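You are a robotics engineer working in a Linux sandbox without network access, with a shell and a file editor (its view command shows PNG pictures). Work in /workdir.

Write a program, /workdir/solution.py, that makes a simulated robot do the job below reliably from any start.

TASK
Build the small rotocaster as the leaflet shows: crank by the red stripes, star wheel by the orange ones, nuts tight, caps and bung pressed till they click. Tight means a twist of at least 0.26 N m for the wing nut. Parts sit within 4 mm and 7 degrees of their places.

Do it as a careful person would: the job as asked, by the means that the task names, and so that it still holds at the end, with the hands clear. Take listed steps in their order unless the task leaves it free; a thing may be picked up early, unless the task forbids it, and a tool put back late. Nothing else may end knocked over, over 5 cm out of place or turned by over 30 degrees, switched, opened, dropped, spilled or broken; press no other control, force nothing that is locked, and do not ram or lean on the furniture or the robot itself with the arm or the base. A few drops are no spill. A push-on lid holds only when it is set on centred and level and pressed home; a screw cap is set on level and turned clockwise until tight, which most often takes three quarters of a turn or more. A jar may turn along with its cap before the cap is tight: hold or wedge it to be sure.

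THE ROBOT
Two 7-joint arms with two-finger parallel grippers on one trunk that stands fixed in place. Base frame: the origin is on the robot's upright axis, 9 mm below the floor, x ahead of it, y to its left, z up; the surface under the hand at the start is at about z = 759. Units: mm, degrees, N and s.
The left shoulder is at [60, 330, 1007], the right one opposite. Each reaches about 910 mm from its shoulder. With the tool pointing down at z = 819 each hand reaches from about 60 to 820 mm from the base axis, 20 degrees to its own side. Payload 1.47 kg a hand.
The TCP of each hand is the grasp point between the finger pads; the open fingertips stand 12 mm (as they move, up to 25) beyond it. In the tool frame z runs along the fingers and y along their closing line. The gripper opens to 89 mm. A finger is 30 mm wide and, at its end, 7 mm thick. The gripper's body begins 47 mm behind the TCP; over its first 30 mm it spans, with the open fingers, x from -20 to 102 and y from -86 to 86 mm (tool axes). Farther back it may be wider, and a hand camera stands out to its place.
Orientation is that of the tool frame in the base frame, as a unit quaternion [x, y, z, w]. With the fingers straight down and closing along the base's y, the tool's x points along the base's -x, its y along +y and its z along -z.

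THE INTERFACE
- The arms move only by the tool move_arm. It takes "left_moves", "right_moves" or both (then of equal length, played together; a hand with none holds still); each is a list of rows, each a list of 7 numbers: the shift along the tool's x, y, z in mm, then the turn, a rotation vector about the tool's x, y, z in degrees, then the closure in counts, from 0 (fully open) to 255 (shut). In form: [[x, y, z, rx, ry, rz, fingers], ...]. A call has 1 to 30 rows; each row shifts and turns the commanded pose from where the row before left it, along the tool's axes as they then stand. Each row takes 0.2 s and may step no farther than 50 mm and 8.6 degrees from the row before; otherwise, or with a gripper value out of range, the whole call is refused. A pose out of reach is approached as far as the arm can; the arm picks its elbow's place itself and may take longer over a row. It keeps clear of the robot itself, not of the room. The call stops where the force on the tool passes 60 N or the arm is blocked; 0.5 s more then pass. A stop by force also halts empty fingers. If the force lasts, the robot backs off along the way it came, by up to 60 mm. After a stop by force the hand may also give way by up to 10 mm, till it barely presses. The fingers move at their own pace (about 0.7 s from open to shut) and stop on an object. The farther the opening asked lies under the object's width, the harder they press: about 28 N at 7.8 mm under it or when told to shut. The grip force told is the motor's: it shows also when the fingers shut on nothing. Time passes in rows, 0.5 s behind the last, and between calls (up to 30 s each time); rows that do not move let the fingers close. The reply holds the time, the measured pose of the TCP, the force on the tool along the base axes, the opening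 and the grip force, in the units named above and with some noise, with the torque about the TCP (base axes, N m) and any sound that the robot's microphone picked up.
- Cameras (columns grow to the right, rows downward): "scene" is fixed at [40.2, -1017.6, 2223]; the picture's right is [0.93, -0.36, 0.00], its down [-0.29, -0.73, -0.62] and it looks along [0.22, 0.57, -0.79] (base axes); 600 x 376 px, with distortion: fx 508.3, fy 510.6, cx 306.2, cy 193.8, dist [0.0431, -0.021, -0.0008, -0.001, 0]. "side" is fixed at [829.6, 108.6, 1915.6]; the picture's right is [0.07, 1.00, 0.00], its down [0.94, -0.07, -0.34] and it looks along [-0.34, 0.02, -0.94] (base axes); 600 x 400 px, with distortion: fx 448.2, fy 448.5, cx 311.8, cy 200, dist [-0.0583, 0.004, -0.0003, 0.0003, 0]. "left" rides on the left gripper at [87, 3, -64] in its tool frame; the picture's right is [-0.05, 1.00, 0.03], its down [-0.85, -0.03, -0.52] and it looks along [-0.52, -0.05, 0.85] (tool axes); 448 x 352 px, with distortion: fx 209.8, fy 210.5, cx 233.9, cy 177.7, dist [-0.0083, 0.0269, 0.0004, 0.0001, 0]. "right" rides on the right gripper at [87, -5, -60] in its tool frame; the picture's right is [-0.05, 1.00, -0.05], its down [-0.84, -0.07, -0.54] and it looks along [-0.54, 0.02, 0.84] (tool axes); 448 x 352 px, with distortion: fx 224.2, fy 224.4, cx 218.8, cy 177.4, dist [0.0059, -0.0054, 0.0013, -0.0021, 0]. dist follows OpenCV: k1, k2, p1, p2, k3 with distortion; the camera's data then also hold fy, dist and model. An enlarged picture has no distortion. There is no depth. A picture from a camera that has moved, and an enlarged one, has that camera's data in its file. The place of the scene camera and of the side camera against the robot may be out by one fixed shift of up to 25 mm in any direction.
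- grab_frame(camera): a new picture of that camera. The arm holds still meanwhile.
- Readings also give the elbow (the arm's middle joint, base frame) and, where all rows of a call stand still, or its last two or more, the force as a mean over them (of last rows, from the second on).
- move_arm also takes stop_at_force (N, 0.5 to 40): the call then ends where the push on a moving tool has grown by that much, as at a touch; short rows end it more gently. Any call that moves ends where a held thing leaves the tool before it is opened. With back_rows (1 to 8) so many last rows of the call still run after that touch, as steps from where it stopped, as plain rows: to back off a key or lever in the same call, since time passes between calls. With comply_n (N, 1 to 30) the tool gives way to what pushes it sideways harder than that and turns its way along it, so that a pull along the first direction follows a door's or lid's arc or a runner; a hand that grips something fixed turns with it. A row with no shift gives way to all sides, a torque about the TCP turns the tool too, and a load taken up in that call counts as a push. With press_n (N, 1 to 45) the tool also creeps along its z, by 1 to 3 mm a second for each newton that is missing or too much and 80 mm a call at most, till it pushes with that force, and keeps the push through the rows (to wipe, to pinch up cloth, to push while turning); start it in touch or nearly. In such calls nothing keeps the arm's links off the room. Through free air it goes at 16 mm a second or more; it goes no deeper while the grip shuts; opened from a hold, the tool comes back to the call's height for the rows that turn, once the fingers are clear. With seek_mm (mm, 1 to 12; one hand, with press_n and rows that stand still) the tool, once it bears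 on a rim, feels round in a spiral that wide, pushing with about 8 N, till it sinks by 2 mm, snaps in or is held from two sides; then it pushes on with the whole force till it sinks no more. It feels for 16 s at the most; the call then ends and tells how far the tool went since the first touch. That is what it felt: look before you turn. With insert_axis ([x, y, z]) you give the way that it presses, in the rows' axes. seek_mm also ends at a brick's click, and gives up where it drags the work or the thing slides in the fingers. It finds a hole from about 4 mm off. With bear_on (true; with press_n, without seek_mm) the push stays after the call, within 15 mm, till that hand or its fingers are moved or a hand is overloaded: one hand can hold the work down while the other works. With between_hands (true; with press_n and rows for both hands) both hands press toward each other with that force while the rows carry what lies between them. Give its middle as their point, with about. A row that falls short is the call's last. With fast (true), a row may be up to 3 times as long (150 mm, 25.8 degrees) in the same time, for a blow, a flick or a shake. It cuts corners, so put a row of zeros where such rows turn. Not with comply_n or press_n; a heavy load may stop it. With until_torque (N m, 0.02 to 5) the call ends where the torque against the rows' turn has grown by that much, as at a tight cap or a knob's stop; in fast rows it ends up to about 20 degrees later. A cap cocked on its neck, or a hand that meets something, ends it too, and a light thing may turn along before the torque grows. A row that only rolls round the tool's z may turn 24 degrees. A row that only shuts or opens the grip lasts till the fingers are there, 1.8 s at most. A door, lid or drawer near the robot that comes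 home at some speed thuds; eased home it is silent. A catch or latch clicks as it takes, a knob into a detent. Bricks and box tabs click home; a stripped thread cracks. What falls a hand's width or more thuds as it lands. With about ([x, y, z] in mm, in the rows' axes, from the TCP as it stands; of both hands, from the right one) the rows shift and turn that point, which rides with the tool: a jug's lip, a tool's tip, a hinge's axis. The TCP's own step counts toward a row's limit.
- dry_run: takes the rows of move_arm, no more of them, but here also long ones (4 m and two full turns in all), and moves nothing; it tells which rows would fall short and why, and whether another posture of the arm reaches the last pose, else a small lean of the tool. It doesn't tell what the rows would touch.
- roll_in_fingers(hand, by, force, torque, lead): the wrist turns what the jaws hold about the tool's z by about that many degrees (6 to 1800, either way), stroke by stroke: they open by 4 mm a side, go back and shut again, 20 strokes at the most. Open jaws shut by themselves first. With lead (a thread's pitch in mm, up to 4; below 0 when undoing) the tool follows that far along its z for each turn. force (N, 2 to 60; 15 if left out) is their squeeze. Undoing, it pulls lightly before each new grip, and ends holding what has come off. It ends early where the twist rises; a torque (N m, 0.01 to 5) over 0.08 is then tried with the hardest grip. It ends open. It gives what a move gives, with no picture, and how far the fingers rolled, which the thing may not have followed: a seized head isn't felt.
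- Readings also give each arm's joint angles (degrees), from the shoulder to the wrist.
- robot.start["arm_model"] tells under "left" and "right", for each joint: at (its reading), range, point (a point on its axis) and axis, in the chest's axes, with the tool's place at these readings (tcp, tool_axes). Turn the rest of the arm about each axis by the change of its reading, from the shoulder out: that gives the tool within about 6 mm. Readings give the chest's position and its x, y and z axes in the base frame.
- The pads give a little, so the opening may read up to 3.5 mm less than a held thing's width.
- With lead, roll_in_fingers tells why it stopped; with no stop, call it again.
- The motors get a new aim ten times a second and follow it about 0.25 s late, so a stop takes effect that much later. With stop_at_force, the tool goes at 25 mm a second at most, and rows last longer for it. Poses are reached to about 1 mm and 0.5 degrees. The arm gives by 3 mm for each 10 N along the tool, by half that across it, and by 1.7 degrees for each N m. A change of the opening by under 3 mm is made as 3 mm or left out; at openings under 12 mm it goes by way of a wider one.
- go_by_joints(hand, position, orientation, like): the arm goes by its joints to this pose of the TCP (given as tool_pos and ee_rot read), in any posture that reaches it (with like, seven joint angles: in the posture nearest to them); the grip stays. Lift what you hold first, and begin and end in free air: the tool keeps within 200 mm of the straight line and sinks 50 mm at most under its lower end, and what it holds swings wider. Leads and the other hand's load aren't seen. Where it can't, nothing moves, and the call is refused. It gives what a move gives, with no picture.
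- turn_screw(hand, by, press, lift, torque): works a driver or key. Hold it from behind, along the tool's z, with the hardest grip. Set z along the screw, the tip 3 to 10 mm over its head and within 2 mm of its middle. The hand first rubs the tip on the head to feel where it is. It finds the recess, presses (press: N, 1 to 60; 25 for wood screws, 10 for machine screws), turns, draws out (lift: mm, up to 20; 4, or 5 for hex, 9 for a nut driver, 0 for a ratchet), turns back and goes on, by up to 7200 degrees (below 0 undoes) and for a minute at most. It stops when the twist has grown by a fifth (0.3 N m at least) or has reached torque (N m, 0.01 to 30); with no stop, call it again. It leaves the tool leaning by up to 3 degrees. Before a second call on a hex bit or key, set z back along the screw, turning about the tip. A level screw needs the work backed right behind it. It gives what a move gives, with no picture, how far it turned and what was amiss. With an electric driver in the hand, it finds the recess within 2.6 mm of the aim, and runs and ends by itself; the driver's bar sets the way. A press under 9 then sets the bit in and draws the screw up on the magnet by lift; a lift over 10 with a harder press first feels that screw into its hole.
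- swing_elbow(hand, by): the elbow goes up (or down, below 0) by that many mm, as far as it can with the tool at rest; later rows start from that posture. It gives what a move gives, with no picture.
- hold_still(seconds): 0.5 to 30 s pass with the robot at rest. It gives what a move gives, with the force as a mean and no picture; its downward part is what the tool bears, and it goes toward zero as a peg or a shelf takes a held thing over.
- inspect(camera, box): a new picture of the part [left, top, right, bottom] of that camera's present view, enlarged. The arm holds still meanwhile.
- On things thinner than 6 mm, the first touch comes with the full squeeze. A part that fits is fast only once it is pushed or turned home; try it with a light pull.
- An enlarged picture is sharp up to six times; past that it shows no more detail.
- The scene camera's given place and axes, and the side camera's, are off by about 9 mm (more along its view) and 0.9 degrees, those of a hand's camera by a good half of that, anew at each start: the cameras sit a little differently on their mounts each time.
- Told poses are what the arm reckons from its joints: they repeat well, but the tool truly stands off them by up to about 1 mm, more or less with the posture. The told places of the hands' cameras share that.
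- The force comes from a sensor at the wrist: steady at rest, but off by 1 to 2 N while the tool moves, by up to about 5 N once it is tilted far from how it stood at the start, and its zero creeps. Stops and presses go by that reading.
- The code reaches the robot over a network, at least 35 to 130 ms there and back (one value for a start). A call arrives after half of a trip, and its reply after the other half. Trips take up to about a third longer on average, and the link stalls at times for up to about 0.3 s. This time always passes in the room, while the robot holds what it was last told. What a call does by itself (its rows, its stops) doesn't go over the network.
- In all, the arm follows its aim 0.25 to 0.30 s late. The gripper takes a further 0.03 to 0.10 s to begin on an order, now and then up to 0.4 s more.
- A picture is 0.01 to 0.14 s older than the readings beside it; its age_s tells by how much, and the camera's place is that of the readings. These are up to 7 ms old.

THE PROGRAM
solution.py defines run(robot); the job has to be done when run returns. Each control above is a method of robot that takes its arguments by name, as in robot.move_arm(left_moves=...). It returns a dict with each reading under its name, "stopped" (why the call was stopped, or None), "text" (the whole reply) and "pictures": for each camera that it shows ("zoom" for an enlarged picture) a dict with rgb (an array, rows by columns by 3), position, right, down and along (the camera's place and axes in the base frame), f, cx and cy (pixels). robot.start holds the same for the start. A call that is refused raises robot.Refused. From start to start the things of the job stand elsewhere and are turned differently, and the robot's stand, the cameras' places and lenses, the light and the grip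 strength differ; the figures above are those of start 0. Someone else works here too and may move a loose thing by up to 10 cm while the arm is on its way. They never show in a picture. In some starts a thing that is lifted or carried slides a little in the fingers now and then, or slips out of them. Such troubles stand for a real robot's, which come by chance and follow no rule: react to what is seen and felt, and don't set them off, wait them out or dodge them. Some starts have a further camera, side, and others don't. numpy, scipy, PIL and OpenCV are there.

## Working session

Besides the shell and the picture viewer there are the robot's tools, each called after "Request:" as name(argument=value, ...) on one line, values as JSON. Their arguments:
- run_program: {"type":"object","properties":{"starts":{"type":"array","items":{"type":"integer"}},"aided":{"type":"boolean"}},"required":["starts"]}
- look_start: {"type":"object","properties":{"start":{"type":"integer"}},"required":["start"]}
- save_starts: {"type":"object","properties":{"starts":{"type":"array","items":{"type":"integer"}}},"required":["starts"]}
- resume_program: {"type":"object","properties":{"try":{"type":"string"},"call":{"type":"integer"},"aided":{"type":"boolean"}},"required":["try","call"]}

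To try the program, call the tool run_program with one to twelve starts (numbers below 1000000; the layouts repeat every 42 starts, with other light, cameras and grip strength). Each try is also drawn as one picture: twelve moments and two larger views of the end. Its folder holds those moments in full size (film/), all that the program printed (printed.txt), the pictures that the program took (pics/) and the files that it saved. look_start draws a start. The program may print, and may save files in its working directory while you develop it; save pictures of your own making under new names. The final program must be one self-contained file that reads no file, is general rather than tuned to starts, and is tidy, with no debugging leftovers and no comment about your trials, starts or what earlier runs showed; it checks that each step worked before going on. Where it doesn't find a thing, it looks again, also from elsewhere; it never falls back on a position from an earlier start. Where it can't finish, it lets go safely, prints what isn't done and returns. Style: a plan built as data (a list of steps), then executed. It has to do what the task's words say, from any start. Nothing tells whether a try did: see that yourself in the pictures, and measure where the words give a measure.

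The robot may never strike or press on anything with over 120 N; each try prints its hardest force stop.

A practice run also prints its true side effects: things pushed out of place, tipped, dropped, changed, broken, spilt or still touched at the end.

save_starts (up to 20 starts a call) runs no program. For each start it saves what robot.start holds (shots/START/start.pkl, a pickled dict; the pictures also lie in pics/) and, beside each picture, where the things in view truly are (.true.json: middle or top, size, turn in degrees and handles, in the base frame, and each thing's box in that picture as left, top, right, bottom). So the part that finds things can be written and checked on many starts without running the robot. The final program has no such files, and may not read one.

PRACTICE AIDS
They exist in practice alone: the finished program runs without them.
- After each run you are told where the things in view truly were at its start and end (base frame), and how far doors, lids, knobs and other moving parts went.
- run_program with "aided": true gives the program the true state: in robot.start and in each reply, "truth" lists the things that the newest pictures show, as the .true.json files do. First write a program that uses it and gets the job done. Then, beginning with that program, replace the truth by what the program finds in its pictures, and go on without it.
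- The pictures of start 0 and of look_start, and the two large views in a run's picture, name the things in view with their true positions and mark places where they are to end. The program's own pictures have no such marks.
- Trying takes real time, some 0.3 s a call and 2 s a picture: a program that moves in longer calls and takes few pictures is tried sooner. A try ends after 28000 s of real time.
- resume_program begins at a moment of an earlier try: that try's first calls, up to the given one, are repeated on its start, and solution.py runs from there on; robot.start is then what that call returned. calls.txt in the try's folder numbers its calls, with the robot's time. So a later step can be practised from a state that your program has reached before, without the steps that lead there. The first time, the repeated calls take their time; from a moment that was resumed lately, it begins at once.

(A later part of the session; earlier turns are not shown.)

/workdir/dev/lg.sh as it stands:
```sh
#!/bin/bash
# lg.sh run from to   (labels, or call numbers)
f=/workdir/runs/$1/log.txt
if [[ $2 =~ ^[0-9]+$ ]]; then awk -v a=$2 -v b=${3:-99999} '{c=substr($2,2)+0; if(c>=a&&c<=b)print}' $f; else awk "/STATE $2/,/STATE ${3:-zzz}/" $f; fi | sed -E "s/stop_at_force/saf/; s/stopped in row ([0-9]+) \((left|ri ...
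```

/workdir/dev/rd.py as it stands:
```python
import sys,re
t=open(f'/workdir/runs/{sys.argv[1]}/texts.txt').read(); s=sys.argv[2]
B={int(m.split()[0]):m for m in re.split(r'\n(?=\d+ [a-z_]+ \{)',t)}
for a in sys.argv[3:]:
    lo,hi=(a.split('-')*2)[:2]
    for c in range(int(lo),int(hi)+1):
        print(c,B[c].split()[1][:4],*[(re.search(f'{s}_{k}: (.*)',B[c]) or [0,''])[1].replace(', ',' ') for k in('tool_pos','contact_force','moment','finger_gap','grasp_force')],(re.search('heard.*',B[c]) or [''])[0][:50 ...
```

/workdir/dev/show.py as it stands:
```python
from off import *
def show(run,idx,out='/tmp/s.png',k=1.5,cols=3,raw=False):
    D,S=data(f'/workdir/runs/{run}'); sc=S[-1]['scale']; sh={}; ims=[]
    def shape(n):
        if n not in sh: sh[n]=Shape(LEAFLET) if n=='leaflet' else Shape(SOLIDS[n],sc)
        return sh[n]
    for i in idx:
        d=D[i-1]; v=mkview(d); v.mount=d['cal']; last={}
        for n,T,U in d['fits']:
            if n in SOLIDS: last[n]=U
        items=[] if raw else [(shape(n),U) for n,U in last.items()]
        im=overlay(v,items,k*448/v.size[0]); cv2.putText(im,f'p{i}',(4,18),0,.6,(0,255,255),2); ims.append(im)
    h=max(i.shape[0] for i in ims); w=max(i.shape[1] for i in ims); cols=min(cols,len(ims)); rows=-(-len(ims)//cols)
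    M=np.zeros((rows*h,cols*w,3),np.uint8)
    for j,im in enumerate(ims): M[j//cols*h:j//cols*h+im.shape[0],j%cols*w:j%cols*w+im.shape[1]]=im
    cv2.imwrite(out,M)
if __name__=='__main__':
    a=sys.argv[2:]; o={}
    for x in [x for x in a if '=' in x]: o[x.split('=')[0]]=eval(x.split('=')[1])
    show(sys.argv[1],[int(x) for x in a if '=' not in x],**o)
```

```bash
cd /workdir; python3 dev/rd.py 044_start133 left 1130-1165 | cut -c1-200; dev/lg.sh 044_start133 "first wing nut" | cut -c1-220 | head -90; tail -30 runs/044_start133/printed.txt | cut -c1-250
```

```text
1130 go_b [625.3 194.2 992.0] [0.1 1.1 -0.4] [-0.14 0.03 0.04] 50.7 0.0 
1131 insp      
1132 insp      
1133 move [626.6 193.8 967.6] [0.5 1.3 -0.8] [-0.18 0.08 0.04] 50.7 0.1 
1134 move [627.7 193.9 968.6] [0.0 1.0 -0.7] [-0.12 0.02 0.04] 50.7 0.1 
1135 move [627.6 194.0 968.6] [0.3 0.6 -0.6] [-0.07 0.05 0.04] 50.7 0.0 
1136 move [627.6 193.6 969.8] [0.3 1.1 -0.7] [-0.14 0.05 0.04] 50.7 0.1 
1137 move [628.0 193.7 957.6] [0.3 1.1 -0.2] [-0.15 0.06 0.04] 50.7 0.2 
1138 move [628.0 193.7 957.7] [0.2 1.2 -0.3] [-0.15 0.04 0.05] 34.7 27.6 
1139 move [628.0 193.7 957.7] [0.4 1.0 -0.5] [-0.12 0.06 0.05] 34.7 27.8 
1140 move [628.0 193.7 957.7] [0.0 1.0 -0.4] [-0.14 0.02 0.04] 50.4 0.1 
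1141 move [628.2 193.9 977.5] [0.3 1.1 -0.4] [-0.14 0.05 0.04] 50.4 0.0 
1142 move [627.8 193.9 1012.8] [0.7 1.2 -0.6] [-0.16 0.12 0.04] 50.4 0.0 
1143 move [627.9 194.0 990.8] [0.1 1.3 -0.3] [-0.18 0.03 0.05] 50.4 0.0 
1144 insp      
1145 insp      
1146 move [626.1 194.4 967.3] [0.3 1.2 -0.3] [-0.16 0.06 0.04] 50.1 0.0 
1147 move [626.3 194.5 955.2] [0.4 0.9 -0.2] [-0.12 0.06 0.04] 50.4 0.0 
1148 move [626.4 194.5 955.6] [0.5 1.2 0.0] [-0.17 0.06 0.03] 34.7 27.7 
1149 move [626.4 194.5 955.6] [0.7 1.1 -0.1] [-0.13 0.08 0.03] 34.7 27.7 
1150 move [626.4 194.5 955.6] [0.2 1.2 -0.5] [-0.15 0.04 0.04] 50.4 0.1 
1151 move [626.2 194.4 975.7] [0.1 1.1 -0.5] [-0.14 0.03 0.04] 50.4 0.1 
1152 move [626.4 194.6 1010.9] [0.3 1.1 -0.6] [-0.15 0.06 0.04] 50.4 0.2 
1153 move [626.5 194.7 991.0] [0.4 1.0 -0.5] [-0.13 0.07 0.04] 50.4 0.0 
1154 insp      
1155 insp      
1156 move [625.7 194.9 967.3] [0.4 1.2 -0.4] [-0.16 0.07 0.04] 50.4 0.0 
1157 move [626.7 194.6 967.6] [0.2 0.9 -0.3] [-0.12 0.04 0.04] 50.4 0.1 
1158 move [626.5 194.6 956.3] [0.5 1.0 -0.3] [-0.13 0.08 0.05] 50.4 0.0 
1159 move [626.8 194.5 957.0] [1.0 0.5 1.1] [-0.17 0.05 0.05] 34.7 27.8 
1160 move [626.8 194.6 957.0] [0.5 1.1 -0.1] [-0.22 0.03 0.04] 34.7 28.2 
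1161 move [626.8 194.6 957.0] [0.1 1.3 -0.6] [-0.17 0.02 0.05] 50.1 0.1 
1162 move [626.8 194.4 977.2] [0.3 1.1 -0.5] [-0.14 0.05 0.04] 50.1 0.0 
1163 move [626.9 194.5 1012.6] [0.3 1.1 -0.5] [-0.14 0.06 0.04] 50.1 0.1 
1164 move [626.7 194.5 990.3] [0.0 1.0 -0.5] [-0.14 0.02 0.05] 50.4 0.1 
1165 insp      
[c757 p141] == STATE first wing nut
[c757 p141] take wing nut right .48 [0, 0] w 3.0 [531. -306. 753.]
[c758 p141] go_b l
[c760 p141] go_b r
[c761 p142] sight wing nut [1.1 -.5 .] [-. -. 7.5] sup .87
[c767 p142] set_down [375. -70. 749.]
[c769 p142] go_b r
[c770 p143] hand wing nut [.1 -.4 .2] [. .2 -.] sup .85
[c773 p143] r {saf: 2.5} TOUCH [376. -69.3 779.5] F [.2 1. .4] M [-.17 .05 -.02] g 3.1
[c778 p143] take wing nut left 1.57 [0, 0] w 3.0 [375. -69. 753.]
[c779 p143] go_b r
[c782 p143] go_b l
[c783 p143] go_b l
[c784 p144] sight wing nut [-.3 -.2 .] [. . .7] sup .88
[c793 p144] go_b l
[c794 p144] go_b l
[c795 p145] hand wing nut [-. .1 -.1] [-. .2 .2] sup .91
[c796 p146] sight inner frame [1.4 .1 -.] [-. -. -.1] sup .86
[c800 p147] hand wing nut [-. -. .] [. . .1] sup .92
[c800 p147] host inner frame [.2 .1 -.2] [. . .] sup .93
[c805 p147] l {saf: 3} TOUCH [628.1 193.3 962.] F [.2 1. .3] M [-.13 . .06] g 3.1
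[c806 p147] l {p3} [628.4 193.3 961.9] F [-.3 1. 4.3] M [-.1 .16 .05] g 3.1
[c806 p147] SHORT 6.46
[c807 p147] l {p1} [628.3 193.3 962.] F [-.1 .9 .7] M [-.12 -.01 .06] g 3.1
[c809 p148] hand wing nut [. . -.1] [-. .1 .1] sup .89
[c809 p148] host inner frame [.6 .3 -.3] [. -. .1] sup .97
[c809 p148] (state)
[c810 p148] l {p3} [628.7 193. 962.1] F [-.5 .9 4.1] M [-.09 .14 .05] g 3.1
[c811 p148] l {p3, until_torque: .25} [629.7 191.9 961.8] F [-.6 1.9 4.4] M [-.05 .19 .06] g 3.1
[c817 p148] l {p3, until_torque: .25} [629.8 192.5 960.4] F [.8 .5 3.3] M [-.2 .02 .09] g 3.1
[c823 p148] l {p3, until_torque: .25} [629. 192.4 960.5] F [.7 .1 4.1] M [-.14 .19 .08] g 3.1
[c829 p148] l {p3, until_torque: .25} [629. 192.6 960.7] F [-.2 1.2 3.8] M [-.17 .15 .09] g 3.1
[c835 p148] l {p3, until_torque: .25} [629.1 192.5 959.1] F [1.1 .6 4.2] M [-.09 .23 .08] g 3.1
[c841 p148] l {p3, until_torque: .25} [629.8 192.3 959.] F [.6 . 4.1] M [-.09 .14 .09] g 3.1
[c847 p148] l {p3, until_torque: .25} [629. 192.3 958.8] F [.8 .4 3.4] M [-.16 .06 .08] g 3.1
[c853 p148] l {p3, until_torque: .25} [628.9 192.1 958.3] F [-.6 .7 4.8] M [-.13 .19 .08] g 3.1
[c859 p148] l {p3, until_torque: .25} [629.4 192.2 957.2] F [-.4 1.5 4.2] M [-.08 .19 .08] g 3.1
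[c865 p148] l {p3, until_torque: .25} [629.4 192.4 956.3] F [-.4 1. 4.1] M [-.03 .16 .08] g 3.1
[c871 p148] l {p3, until_torque: .25} [629.4 192.3 957.1] F [. 1.7 3.5] M [-.11 .14 .08] g 3.1
[c877 p148] l {p3, until_torque: .25} [629.4 192.8 956.5] F [-1.3 1.8 4.8] M [-.09 .17 .09] g 3.1
[c877 p148] TWIST 2000.22 8 {until_torque: .25} False h 1.4 yaw -10.09 .04 3.1
[c882 p149] host inner frame [1.4 -.4 -.1] [. . .4] sup .89
[c882 p149] CHECK 1 True [-.3 -.1 1.6 .4 -.1 -.]
[c882 p149] == STATE second wing nut
[c882 p149] take wing nut right 3.29 [7, 8] w 3.0 [294. -272. 753.]
[c883 p149] go_b l
[c885 p149] go_b r
[c886 p150] sight wing nut [-.9 -1. -.1] [-.3 -. 2.4] sup .67
[c888 p150] go_b r
[c890 p151] go_b r
[c893 p152] go_b r
[c894 p152] go_b r
[c895 p153] examine wing nut .55 [295.9 -271.5 753.] [-. -.02 1.]
[c895 p153] take wing nut right 2.71 [7, 8] w 3.0 [296. -272. 753.]
[c897 p153] go_b r
[c898 p154] sight wing nut [-. -.2 .] [-.1 -. -.5] sup .9
[c903 p154] set_down [360. -80. 749.]
[c905 p154] go_b r
[c906 p155] hand wing nut [. -.1 -.1] [.1 .1 .2] sup .88
[c909 p155] r {saf: 2.5} TOUCH [362.6 -81. 778.8] F [-.5 1.1 .5] M [-.2 -.08 .01] g 3.1
[c914 p155] take wing nut left 3.57 [0, 0] w 3.0 [359. -81. 753.]
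[c915 p155] go_b r
[c917 p155] go_b l
[c918 p155] go_b l
[c919 p156] sight wing nut [.3 .3 -.] [-. -. -.1] sup .85
[c926 p156] go_b l
[c927 p156] go_b l
[c928 p157] hand wing nut [. .1 .1] [-. .3 .2] sup .9
[c929 p158] sight inner frame [1.7 .1 .] [-. . .4] sup .77
[c933 p159] hand wing nut [-.1 . .1] [-. .1 .2] sup .92
[c933 p159] host inner frame [-.1 -.3 -.6] [.1 -. -.3] sup .89
[c935 p159] l {saf: 3} TOUCH [537.5 176.1 962.8] F [. .9 .2] M [-.13 -.08 .06] g 3.1
[c936 p159] l {p3} [537.6 176. 962.6] F [-.1 .8 3.7] M [-.07 -.06 .06] g 3.1
[c936 p159] SHORT 6.6
[c937 p159] l {p1} [537. 176.2 962.7] F [.3 1.2 .4] M [-.19 -.15 .04] g 3.1
[c939 p160] hand wing nut [-. . -.] [-. .1 .1] sup .89
[c939 p160] host inner frame [-.3 -.5 -.5] [. -. -.] sup .94
[c939 p160] (state)
[c940 p160] l {p3} [537.5 176. 962.6] F [-1.4 1.5 4.5] M [-.09 -.02 .06] g 3.1
[c941 p160] l {p3, until_torque: .25} [538.4 176.7 961.9] F [-1.8 1.3 3.3] M [-.12 .05 .08] g 3.1
[c947 p160] l {p3, until_torque: .25} [538.2 176.1 961.2] F [-2.2 1.5 4.4] M [-.12 .1 .08] g 3.1
[c953 p160] l {p3, until_torque: .25} [538. 176. 960.5] F [.3 1.9 4.1] M [-.16 -.05 .08] g 3.1
[c959 p160] l {p3, until_torque: .25} [538.6 175.3 959.8] F [.6 1.1 3.9] M [-.14 .03 .08] g 3.1
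[c965 p160] l {p3, until_torque: .25} [538.3 176. 959.6] F [.2 .9 3.7] M [-.14 .04 .08] g 3.1
[c971 p160] l {p3, until_torque: .25} [537.8 175.8 959.2] F [.8 1.2 2.5] M [-.2 -.06 .08] g 3.1
[c977 p160] l {p3, until_torque: .25} [537.6 176.2 958.7] F [.5 .6 1.9] M [-.14 .02 .08] g 3.1
[c983 p160] l {p3, until_torque: .25} [538.4 176.2 958.4] F [-.3 1.1 3.2] M [-.12 .06 .09] g 3.1
[c989 p160] l {p3, until_torque: .25} [538. 176.4 958.4] F [-.5 1.3 4.4] M [-.14 .12 .07] g 3.1
[c995 p160] l {p3, until_torque: .25} [538.5 176.1 957.3] F [-1. 1.6 4.7] M [-.13 .11 .09] g 3.1
[c1001 p160] l {p3, until_torque: .25} [537.5 175.5 957.6] F [.9 .9 3.8] M [-.12 .09 .08] g 3.1
c426 plain-side upright's cap: the upright isn't where it was
c1140 first wing nut: the fingers missed the nut's wings
c1150 first wing nut: the fingers missed the nut's wings
c1161 first wing nut: the fingers missed the nut's wings
c1174 first wing nut: the fingers missed the nut's wings
c1184 first wing nut: the fingers missed the nut's wings
c1197 first wing nut: the fingers missed the nut's wings
c1210 first wing nut: the fingers missed the nut's wings
c1220 first wing nut: the fingers missed the nut's wings
c1233 first wing nut: the fingers missed the nut's wings
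c1243 first wing nut: the fingers missed the nut's wings
c1246 Not done: first wing nut, bung, crank, star wheel
c1246 real 2592 cpu 226 pics 187
```

```bash
cd /workdir/dev; python3 show.py 044_start133 167 169 171 173 k=2 cols=2; ls ../runs/044_start133
```

```text
calls.txt
data.pkl
film
film.png
log.txt
pics
printed.txt
rgb.bin
solution.py
start.pkl
states.pkl
texts.txt
```

View /tmp/s.png

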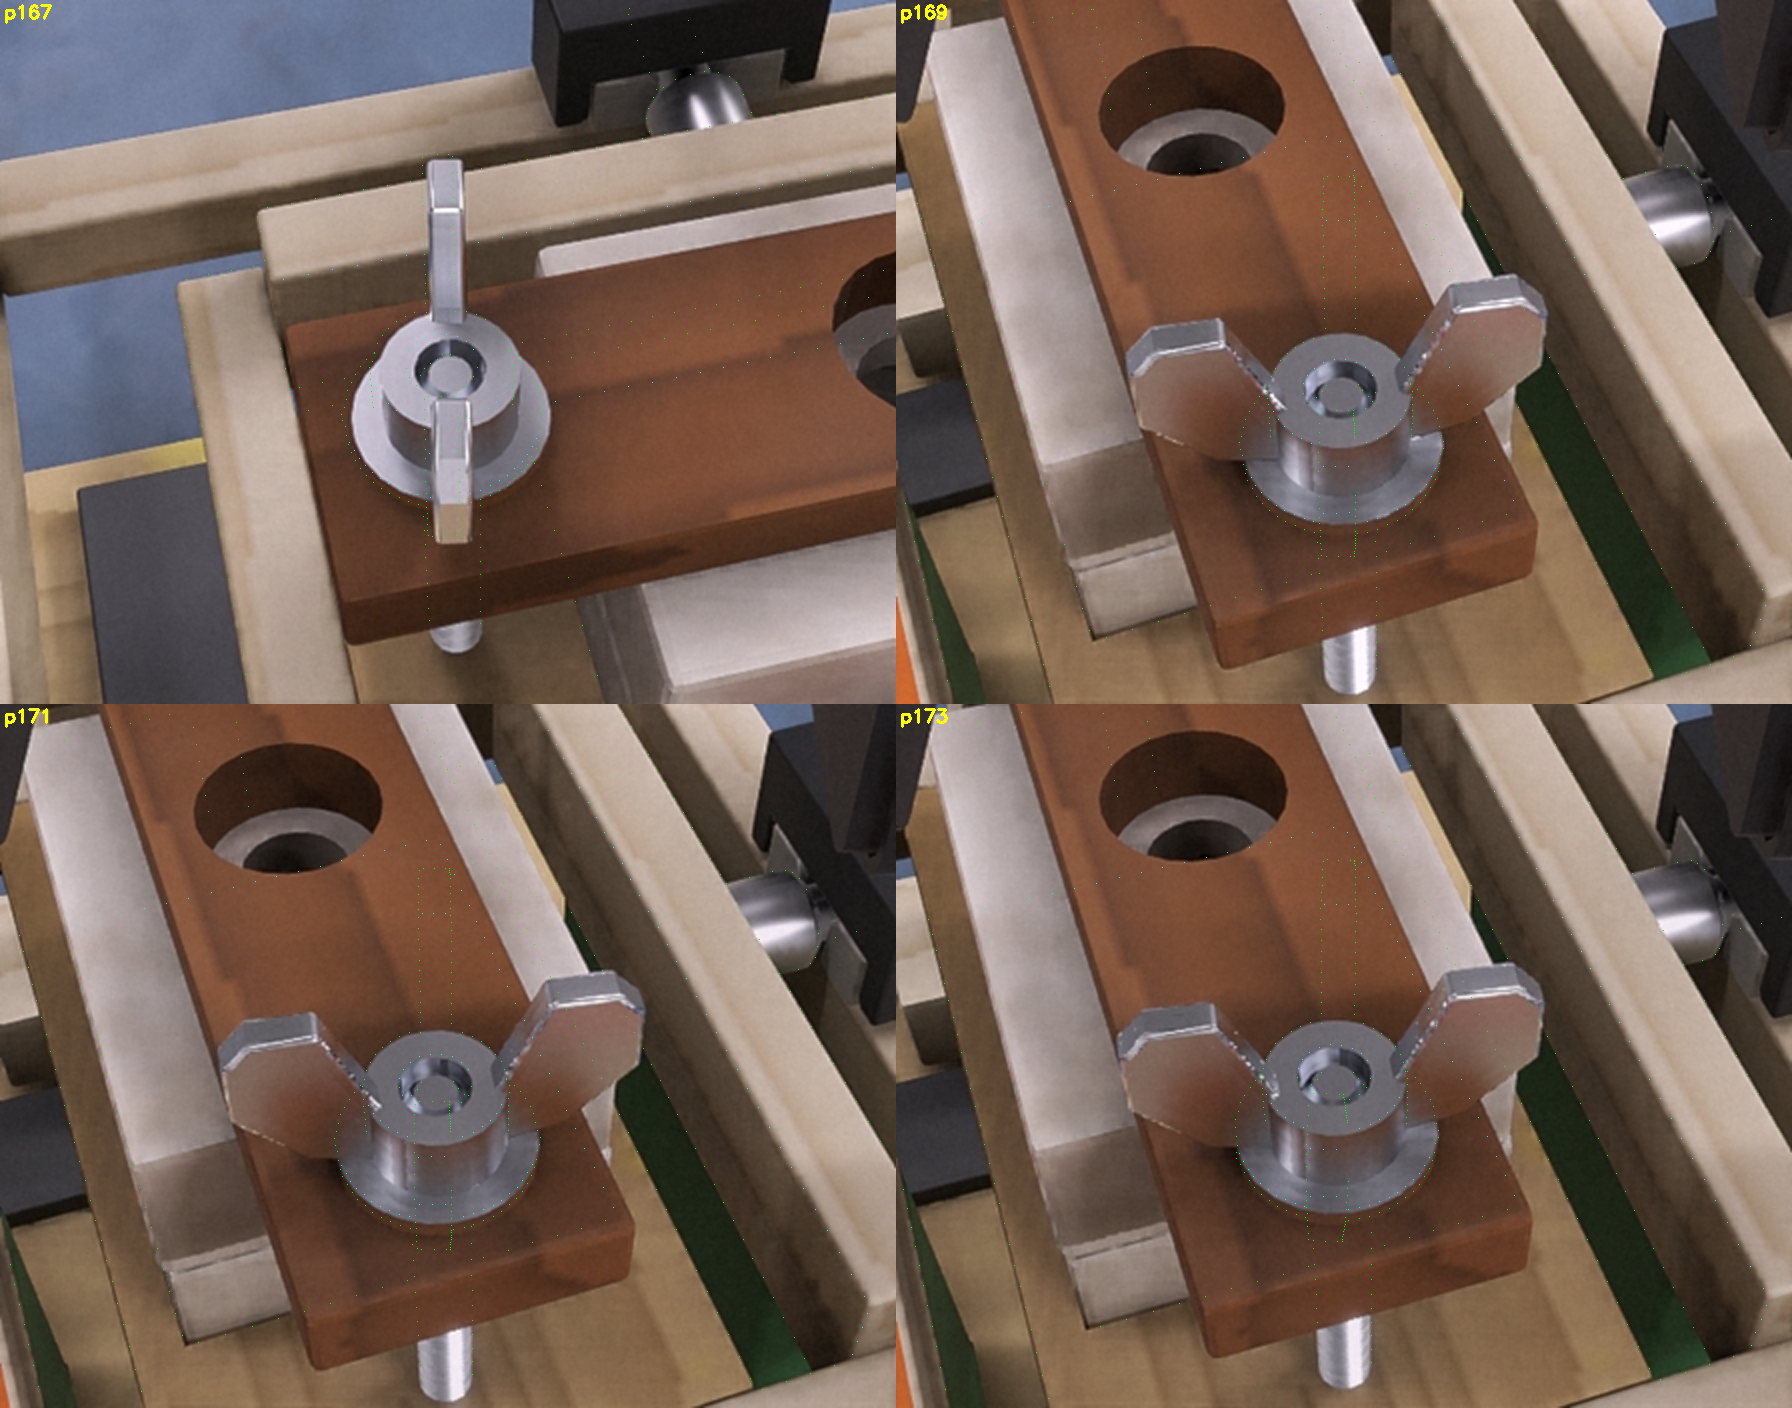

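```bash
cd /workdir/dev; python3 show.py 044_start133 148 149 158 161 162 163 164 165 166 k=1 cols=3; cd ..; dev/lg.sh 044_start133 1001 1112 | cut -c1-200; python3 dev/rd.py 044_start133 left 875-883
```

```text
[c1001 p160] l {p3, until_torque: .25} [537.5 175.5 957.6] F [.9 .9 3.8] M [-.12 .09 .08] g 3.1
[c1007 p160] l {p3, until_torque: .25} [538.5 176. 955.8] F [-.3 1.2 3.9] M [-.11 .06 .08] g 3.1
[c1007 p160] TWIST 2091.18 8 {until_torque: .25} False h 1.4 yaw -100.54 .03 3.1
[c1008 p160] l {p3} [538.3 176.1 955.8] F [.4 1.1 3.9] M [-.17 .08 .08] g 3.1
[c1008 p160] TWIST 4.5 1.2 {} False h 1.39 yaw -105.1 .03 3.1
[c1009 p160] l {p3, until_torque: .15} [538.4 175.8 955.7] F [.1 1.1 4.1] M [-.14 -.01 .08] g 3.1
[c1009 p160] TWIST 36 3 {until_torque: .15} False h 1.29 yaw -141.09 .03 3.1
[c1010 p160] l {p3, until_torque: .15} [538.2 175.7 955.6] F [.1 1.1 4.1] M [-.11 .05 .08] g 3.1
[c1010 p160] TWIST 36 3 {until_torque: .15} False h 1.19 yaw -177.01 .03 3.1
[c1016 p160] l {p3, until_torque: .15} [538. 175.6 956.2] F [. 1.2 3.7] M [-.22 -.1 .08] g 3.1
[c1016 p160] TWIST 36 3 {until_torque: .15} False h 1.09 yaw -32.62 .03 3.1
[c1017 p160] l {p3, until_torque: .15} [538.1 175.5 956.1] F [.6 1.1 3.8] M [-.2 -.01 .08] g 3.1
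[c1017 p160] TWIST 36 3 {until_torque: .15} False h .99 yaw -68.8 .03 3.1
[c1018 p160] l {p3, until_torque: .15} [538.2 175.4 955.9] F [.8 .8 4.] M [-.12 .03 .08] g 3.1
[c1018 p160] TWIST 36 3 {until_torque: .15} False h .89 yaw -104.94 .03 3.1
[c1019 p160] l {p3, until_torque: .15} [538.1 175.3 955.8] F [.6 1. 4.4] M [-.12 .09 .08] g 3.1
[c1019 p160] TWIST 36 3 {until_torque: .15} False h .79 yaw -140.84 .03 3.1
[c1020 p160] l {p3, until_torque: .15} [538.3 175.3 955.8] F [-.1 .6 4.1] M [-.16 .01 .08] g 3.1
[c1020 p160] TWIST 36 3 {until_torque: .15} False h .69 yaw -177.01 .03 3.1
[c1026 p160] l {p3, until_torque: .15} [537.9 175.4 956.2] F [.2 .9 2.9] M [-.16 .05 .07] g 3.1
[c1026 p160] TWIST 36 3 {until_torque: .15} False h .59 yaw -33.09 .02 3.1
[c1027 p160] l {p3, until_torque: .15} [538. 175.4 956.1] F [-.1 .8 2.9] M [-.1 .09 .08] g 3.1
[c1027 p160] TWIST 36 3 {until_torque: .15} False h .49 yaw -68.96 .03 3.1
[c1028 p160] l {p3, until_torque: .15} [537.9 175.4 956.] F [-.4 1.2 3.3] M [-.15 .09 .08] g 3.1
[c1028 p160] TWIST 36 3 {until_torque: .15} False h .39 yaw -105.1 .03 3.1
[c1029 p160] l {p3, until_torque: .15} [537.7 175.4 955.8] F [.2 1.1 4.3] M [-.14 -.02 .07] g 3.1
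[c1029 p160] TWIST 36 3 {until_torque: .15} False h .29 yaw -141.2 .02 3.1
[c1030 p160] l {p3, until_torque: .15} [537.9 175.4 955.7] F [-.1 1.3 3.2] M [-.13 .13 .08] g 3.1
[c1030 p160] TWIST 36 3 {until_torque: .15} False h .19 yaw -177.12 .03 3.1
[c1036 p160] l {p3, until_torque: .15} [538.2 175.9 955.6] F [-.8 1.2 4.4] M [-.09 .16 .08] g 3.1
[c1036 p160] TWIST 36 3 {until_torque: .15} False h .09 yaw -32.98 .03 3.1
[c1037 p160] l {p3, until_torque: .15} [538.4 175.9 955.5] F [-1. 1.3 4.7] M [-.09 .12 .08] g 3.1
[c1037 p160] TWIST 36 3 {until_torque: .15} False h -.01 yaw -69.05 .03 3.1
[c1038 p160] l {p3, until_torque: .15} [538.3 175.8 955.4] F [-.9 1.4 4.2] M [-.16 .05 .1] g 3.1
[c1038 p160] TWIST 36 3 {until_torque: .15} False h -.11 yaw -105.26 .05 3.1
[c1039 p160] l {p3, until_torque: .15} stopped in row 7 (left hand): the torque grew by the amount asked; the commanded pose is now the measured one [537.8 175.2 955.4] F [-.7 .8 .5] M [-.22 .11 .03] 
[c1039 p160] TWIST 36 3 {until_torque: .15} True h -.16 yaw -122.09 -.02 3.1
[c1040 p160] l {p3} [538.7 175.6 955.4] F [-1.1 1. 3.1] M [-.15 .05 .13] g 3.1
[c1040 p160] TWIST 4.5 1.2 {} False h -.17 yaw -126.24 .08 3.1
[c1041 p160] l {p3, until_torque: .15} stopped in row 3 (left hand): the torque grew by the amount asked; the commanded pose is now the measured one [538.2 176. 955.4] F [-.1 .8 .] M [-.16 .06 .01] g 
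[c1041 p160] TWIST 36 3 {until_torque: .15} True h -.17 yaw -128.04 -.04 3.1
[c1042 p160] l {p3} [539.1 176.3 955.5] F [-1.5 1.1 3.] M [-.15 .08 .14] g 3.1
[c1042 p160] TWIST 4.5 1.2 {} False h -.18 yaw -131.83 .09 3.1
[c1043 p160] l {p3} [538.9 176.4 955.5] F [-1.6 1.2 3.1] M [-.13 .09 .18] g 3.1
[c1043 p160] TWIST 4.5 1.2 {} False h -.2 yaw -136.55 .13 3.1
[c1044 p160] l {p3} [538.2 176.4 955.5] F [-.2 . 3.8] M [-.07 .14 .01] g 3.1
[c1044 p160] TWIST -80 8 {} False h .02 yaw -56.81 -.04 3.1
[c1049 p161] host inner frame [-.5 -1.9 .4] [-. . -.7] sup .9
[c1049 p161] CHECK 1 True [.1 -.7 .8 .1 .5 .]
[c1049 p161] == STATE first wing nut
[c1050 p161] go_b l
[c1051 p162] sight inner frame [1.3 -1. -.] [-. -. -.7] sup .76
[c1052 p163] host inner frame [-.1 . .2] [. -. .] sup .92
[c1052 p163] CHECK 1 True [-.2 -. 1.7 .7 -.2 -.]
[c1059 p163] l {p4} [631.1 194.3 958.1] F [-.7 1.1 3.8] M [-.06 .16 .08] g 3.1
[c1059 p163] TWIST 4.5 1.2 {} False h 1.71 yaw -14.35 .03 3.1
[c1060 p163] l {p4, until_torque: .15} [631. 194. 958.] F [.1 1.1 4.] M [-.04 .19 .08] g 3.1
[c1060 p163] TWIST 36 3 {until_torque: .15} False h 1.62 yaw -50.3 .03 3.1
[c1061 p163] l {p4, until_torque: .15} [631.4 194.1 957.9] F [. 1. 3.5] M [-.13 .11 .07] g 3.1
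[c1061 p163] TWIST 36 3 {until_torque: .15} False h 1.52 yaw -86.02 .02 3.1
[c1062 p163] l {p4, until_torque: .15} [631.1 193.7 957.8] F [-.1 1.3 3.6] M [-.31 .14 .07] g 3.1
[c1062 p163] TWIST 36 3 {until_torque: .15} False h 1.42 yaw -122.19 .02 3.1
[c1063 p163] l {p4, until_torque: .15} [630.9 193.9 957.7] F [.5 .6 4.6] M [-.19 .22 .08] g 3.1
[c1063 p163] TWIST 36 3 {until_torque: .15} False h 1.33 yaw -158.09 .03 3.1
[c1064 p163] l {p4, until_torque: .15} [630.7 193.8 957.6] F [.3 .8 3.3] M [-.15 .17 .07] g 3.1
[c1070 p163] l {p3, until_torque: .15} [631. 194.6 956.3] F [-1.2 .7 4.] M [-.08 .09 .07] g 3.1
[c1070 p163] TWIST 36 3 {until_torque: .15} False h 1.21 yaw -14.69 .02 3.1
[c1071 p163] l {p3, until_torque: .15} [631.1 194.7 956.3] F [-.7 .9 3.7] M [-.13 .13 .09] g 3.1
[c1071 p163] TWIST 36 3 {until_torque: .15} False h 1.12 yaw -50.56 .04 3.1
[c1072 p163] l {p3, until_torque: .15} [631.2 194.9 956.1] F [.1 .7 3.8] M [-.13 .08 .08] g 3.1
[c1072 p163] TWIST 36 3 {until_torque: .15} False h 1.02 yaw -86.43 .03 3.1
[c1073 p163] l {p3, until_torque: .15} [630.9 194.7 956.2] F [.1 .7 3.9] M [-.29 .15 .08] g 3.1
[c1073 p163] TWIST 36 3 {until_torque: .15} False h .92 yaw -122.25 .03 3.1
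[c1074 p163] l {p3, until_torque: .15} [631. 194.7 956.] F [-.1 .9 4.] M [-.17 .17 .08] g 3.1
[c1074 p163] TWIST 36 3 {until_torque: .15} False h .83 yaw -158.43 .03 3.1
[c1075 p163] l {p3, until_torque: .15} [630.6 194.4 956.] F [.9 .8 4.6] M [-.11 .15 .08] g 3.1
[c1081 p163] l {p3, until_torque: .15} [630.7 194.1 955.8] F [.8 .9 3.6] M [-.15 .19 .09] g 3.1
[c1081 p163] TWIST 36 3 {until_torque: .15} False h .71 yaw -14.47 .04 3.1
[c1082 p163] l {p3, until_torque: .15} [630.9 193.8 955.6] F [.6 1.4 3.5] M [-.26 -.02 .09] g 3.1
[c1082 p163] TWIST 36 3 {until_torque: .15} False h .62 yaw -50.56 .04 3.1
[c1083 p163] l {p3, until_torque: .15} [631.1 193.9 955.4] F [-.6 .4 3.6] M [-.16 .02 .08] g 3.1
[c1083 p163] TWIST 36 3 {until_torque: .15} False h .52 yaw -86.51 .03 3.1
[c1084 p163] l {p3, until_torque: .15} [630.6 194. 955.4] F [-.6 .4 3.8] M [-.21 .08 .09] g 3.1
[c1084 p163] TWIST 36 3 {until_torque: .15} False h .43 yaw -122.35 .04 3.1
[c1085 p163] l {p3, until_torque: .15} [630.8 194. 955.3] F [-.7 1.1 3.] M [-.13 .04 .08] g 3.1
[c1085 p163] TWIST 36 3 {until_torque: .15} False h .33 yaw -158.09 .03 3.1
[c1086 p163] l {p3, until_torque: .15} [630.6 194. 955.] F [-.6 1. 3.1] M [-.11 .07 .09] g 3.1
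[c1092 p163] l {p3, until_torque: .15} [631.1 194.7 955.6] F [-.1 .9 3.6] M [-.16 .2 .09] g 3.1
[c1092 p163] TWIST 36 3 {until_torque: .15} False h .21 yaw -14.47 .04 3.1
[c1093 p163] l {p3, until_torque: .15} [630.9 194.4 955.5] F [-.2 .9 3.6] M [-.09 .08 .14] g 3.1
[c1093 p163] TWIST 36 3 {until_torque: .15} False h .12 yaw -50.4 .09 3.1
[c1094 p163] l {p3} [630.9 194.5 955.5] F [. .6 3.4] M [-.08 .12 .17] g 3.1
[c1094 p163] TWIST 4.5 1.2 {} False h .11 yaw -54.92 .12 3.1
[c1095 p163] l {p3} [630.9 194.5 955.5] F [-.1 .6 3.3] M [-.1 .09 .19] g 3.1
[c1095 p163] TWIST 4.5 1.2 {} False h .1 yaw -59.07 .14 3.1
[c1096 p163] l {p3} [631.1 194.6 955.4] F [.3 .7 3.1] M [-.11 .13 .21] g 3.1
[c1096 p163] TWIST 4.5 1.2 {} False h .08 yaw -63.59 .16 3.1
[c1097 p163] l {p3} [631.3 194.8 955.3] F [.1 .6 3.2] M [-.1 .08 .23] g 3.1
[c1097 p163] TWIST 4.5 1.2 {} False h .07 yaw -67.82 .18 3.1
[c1098 p163] l {p3} [631.3 194.7 955.3] F [.3 .5 3.1] M [-.17 .02 .28] g 3.1
[c1098 p163] TWIST 4.5 1.2 {} False h .06 yaw -72.49 .23 3.1
[c1099 p163] l {p3} [631.3 194.4 955.2] F [. .6 4.5] M [-.11 .15 .3] g 3.6
[c1099 p163] TWIST 4.5 1.2 {} False h .05 yaw -76.59 .25 3.6
[c1100 p163] l {p3} [631.5 194.3 955.1] F [. .6 4.5] M [-.08 .1 .36] g 3.6
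[c1100 p163] TWIST 4.5 1.2 {} False h .04 yaw -81.23 .31 3.6
[c1101 p163] l {p3} [631.6 194.1 955.1] F [.4 .4 3.9] M [-.13 .06 .38] g 3.6
[c1101 p163] TWIST 4.5 1.2 {} False h .02 yaw -85.53 .33 3.6
[c1102 p163] l {p3} [631.3 194.1 955.2] F [.9 -.7 2.6] M [-.33 .03 .45] g 3.6
[c1102 p163] TWIST 4.5 1.2 {} False h .01 yaw -89.99 .4 3.6
[c1102 p163] TWIST 0 8 {} False h .01 yaw -89.99 .4 3.6
[c1107 p164] host inner frame [-1.5 -2.5 .] [. . .2] sup .73
[c1107 p164] CHECK 1 True [-2.9 .1 1.5 .5 -.8 .]
[c1107 p164] == STATE second wing nut
[c1108 p164] go_b l
[c1109 p165] sight inner frame [-2.4 3.6 -.] [. . .5] sup .73
[c1110 p166] host inner frame [-.1 -.2 .1] [-. -. .] sup .83
[c1110 p166] CHECK 1 True [-. -.1 .3 .1 .2 .]
875 move [628.9 192.5 956.7] [0.2 1.1 -0.5] [-0.16 0.04 0.05] 50.1 0.0 
876 move [629.0 192.6 956.7] [0.0 1.2 -0.7] [-0.15 0.01 0.07] 3.1 25.7 
877 move [629.4 192.8 956.5] [-1.3 1.8 4.8] [-0.09 0.17 0.09] 3.1 25.8 
878 move [629.4 193.1 956.6] [-0.3 0.0 2.0] [-0.14 0.09 0.08] 3.1 25.6 
879 move [629.8 193.0 956.0] [0.2 1.3 -0.5] [-0.18 0.05 0.05] 50.1 0.1 
880 move [629.7 193.2 975.8] [-0.4 0.9 -0.8] [-0.12 -0.04 0.05] 50.1 0.0 
881 move [629.2 193.2 1011.0] [-0.3 1.1 -0.8] [-0.16 -0.03 0.05] 50.1 0.0 
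882 insp      
883 go_b [279.1 680.3 1120.5] [0.0 0.9 -0.7] [-0.1 0.02 0.06] 50.1 0.1 
```

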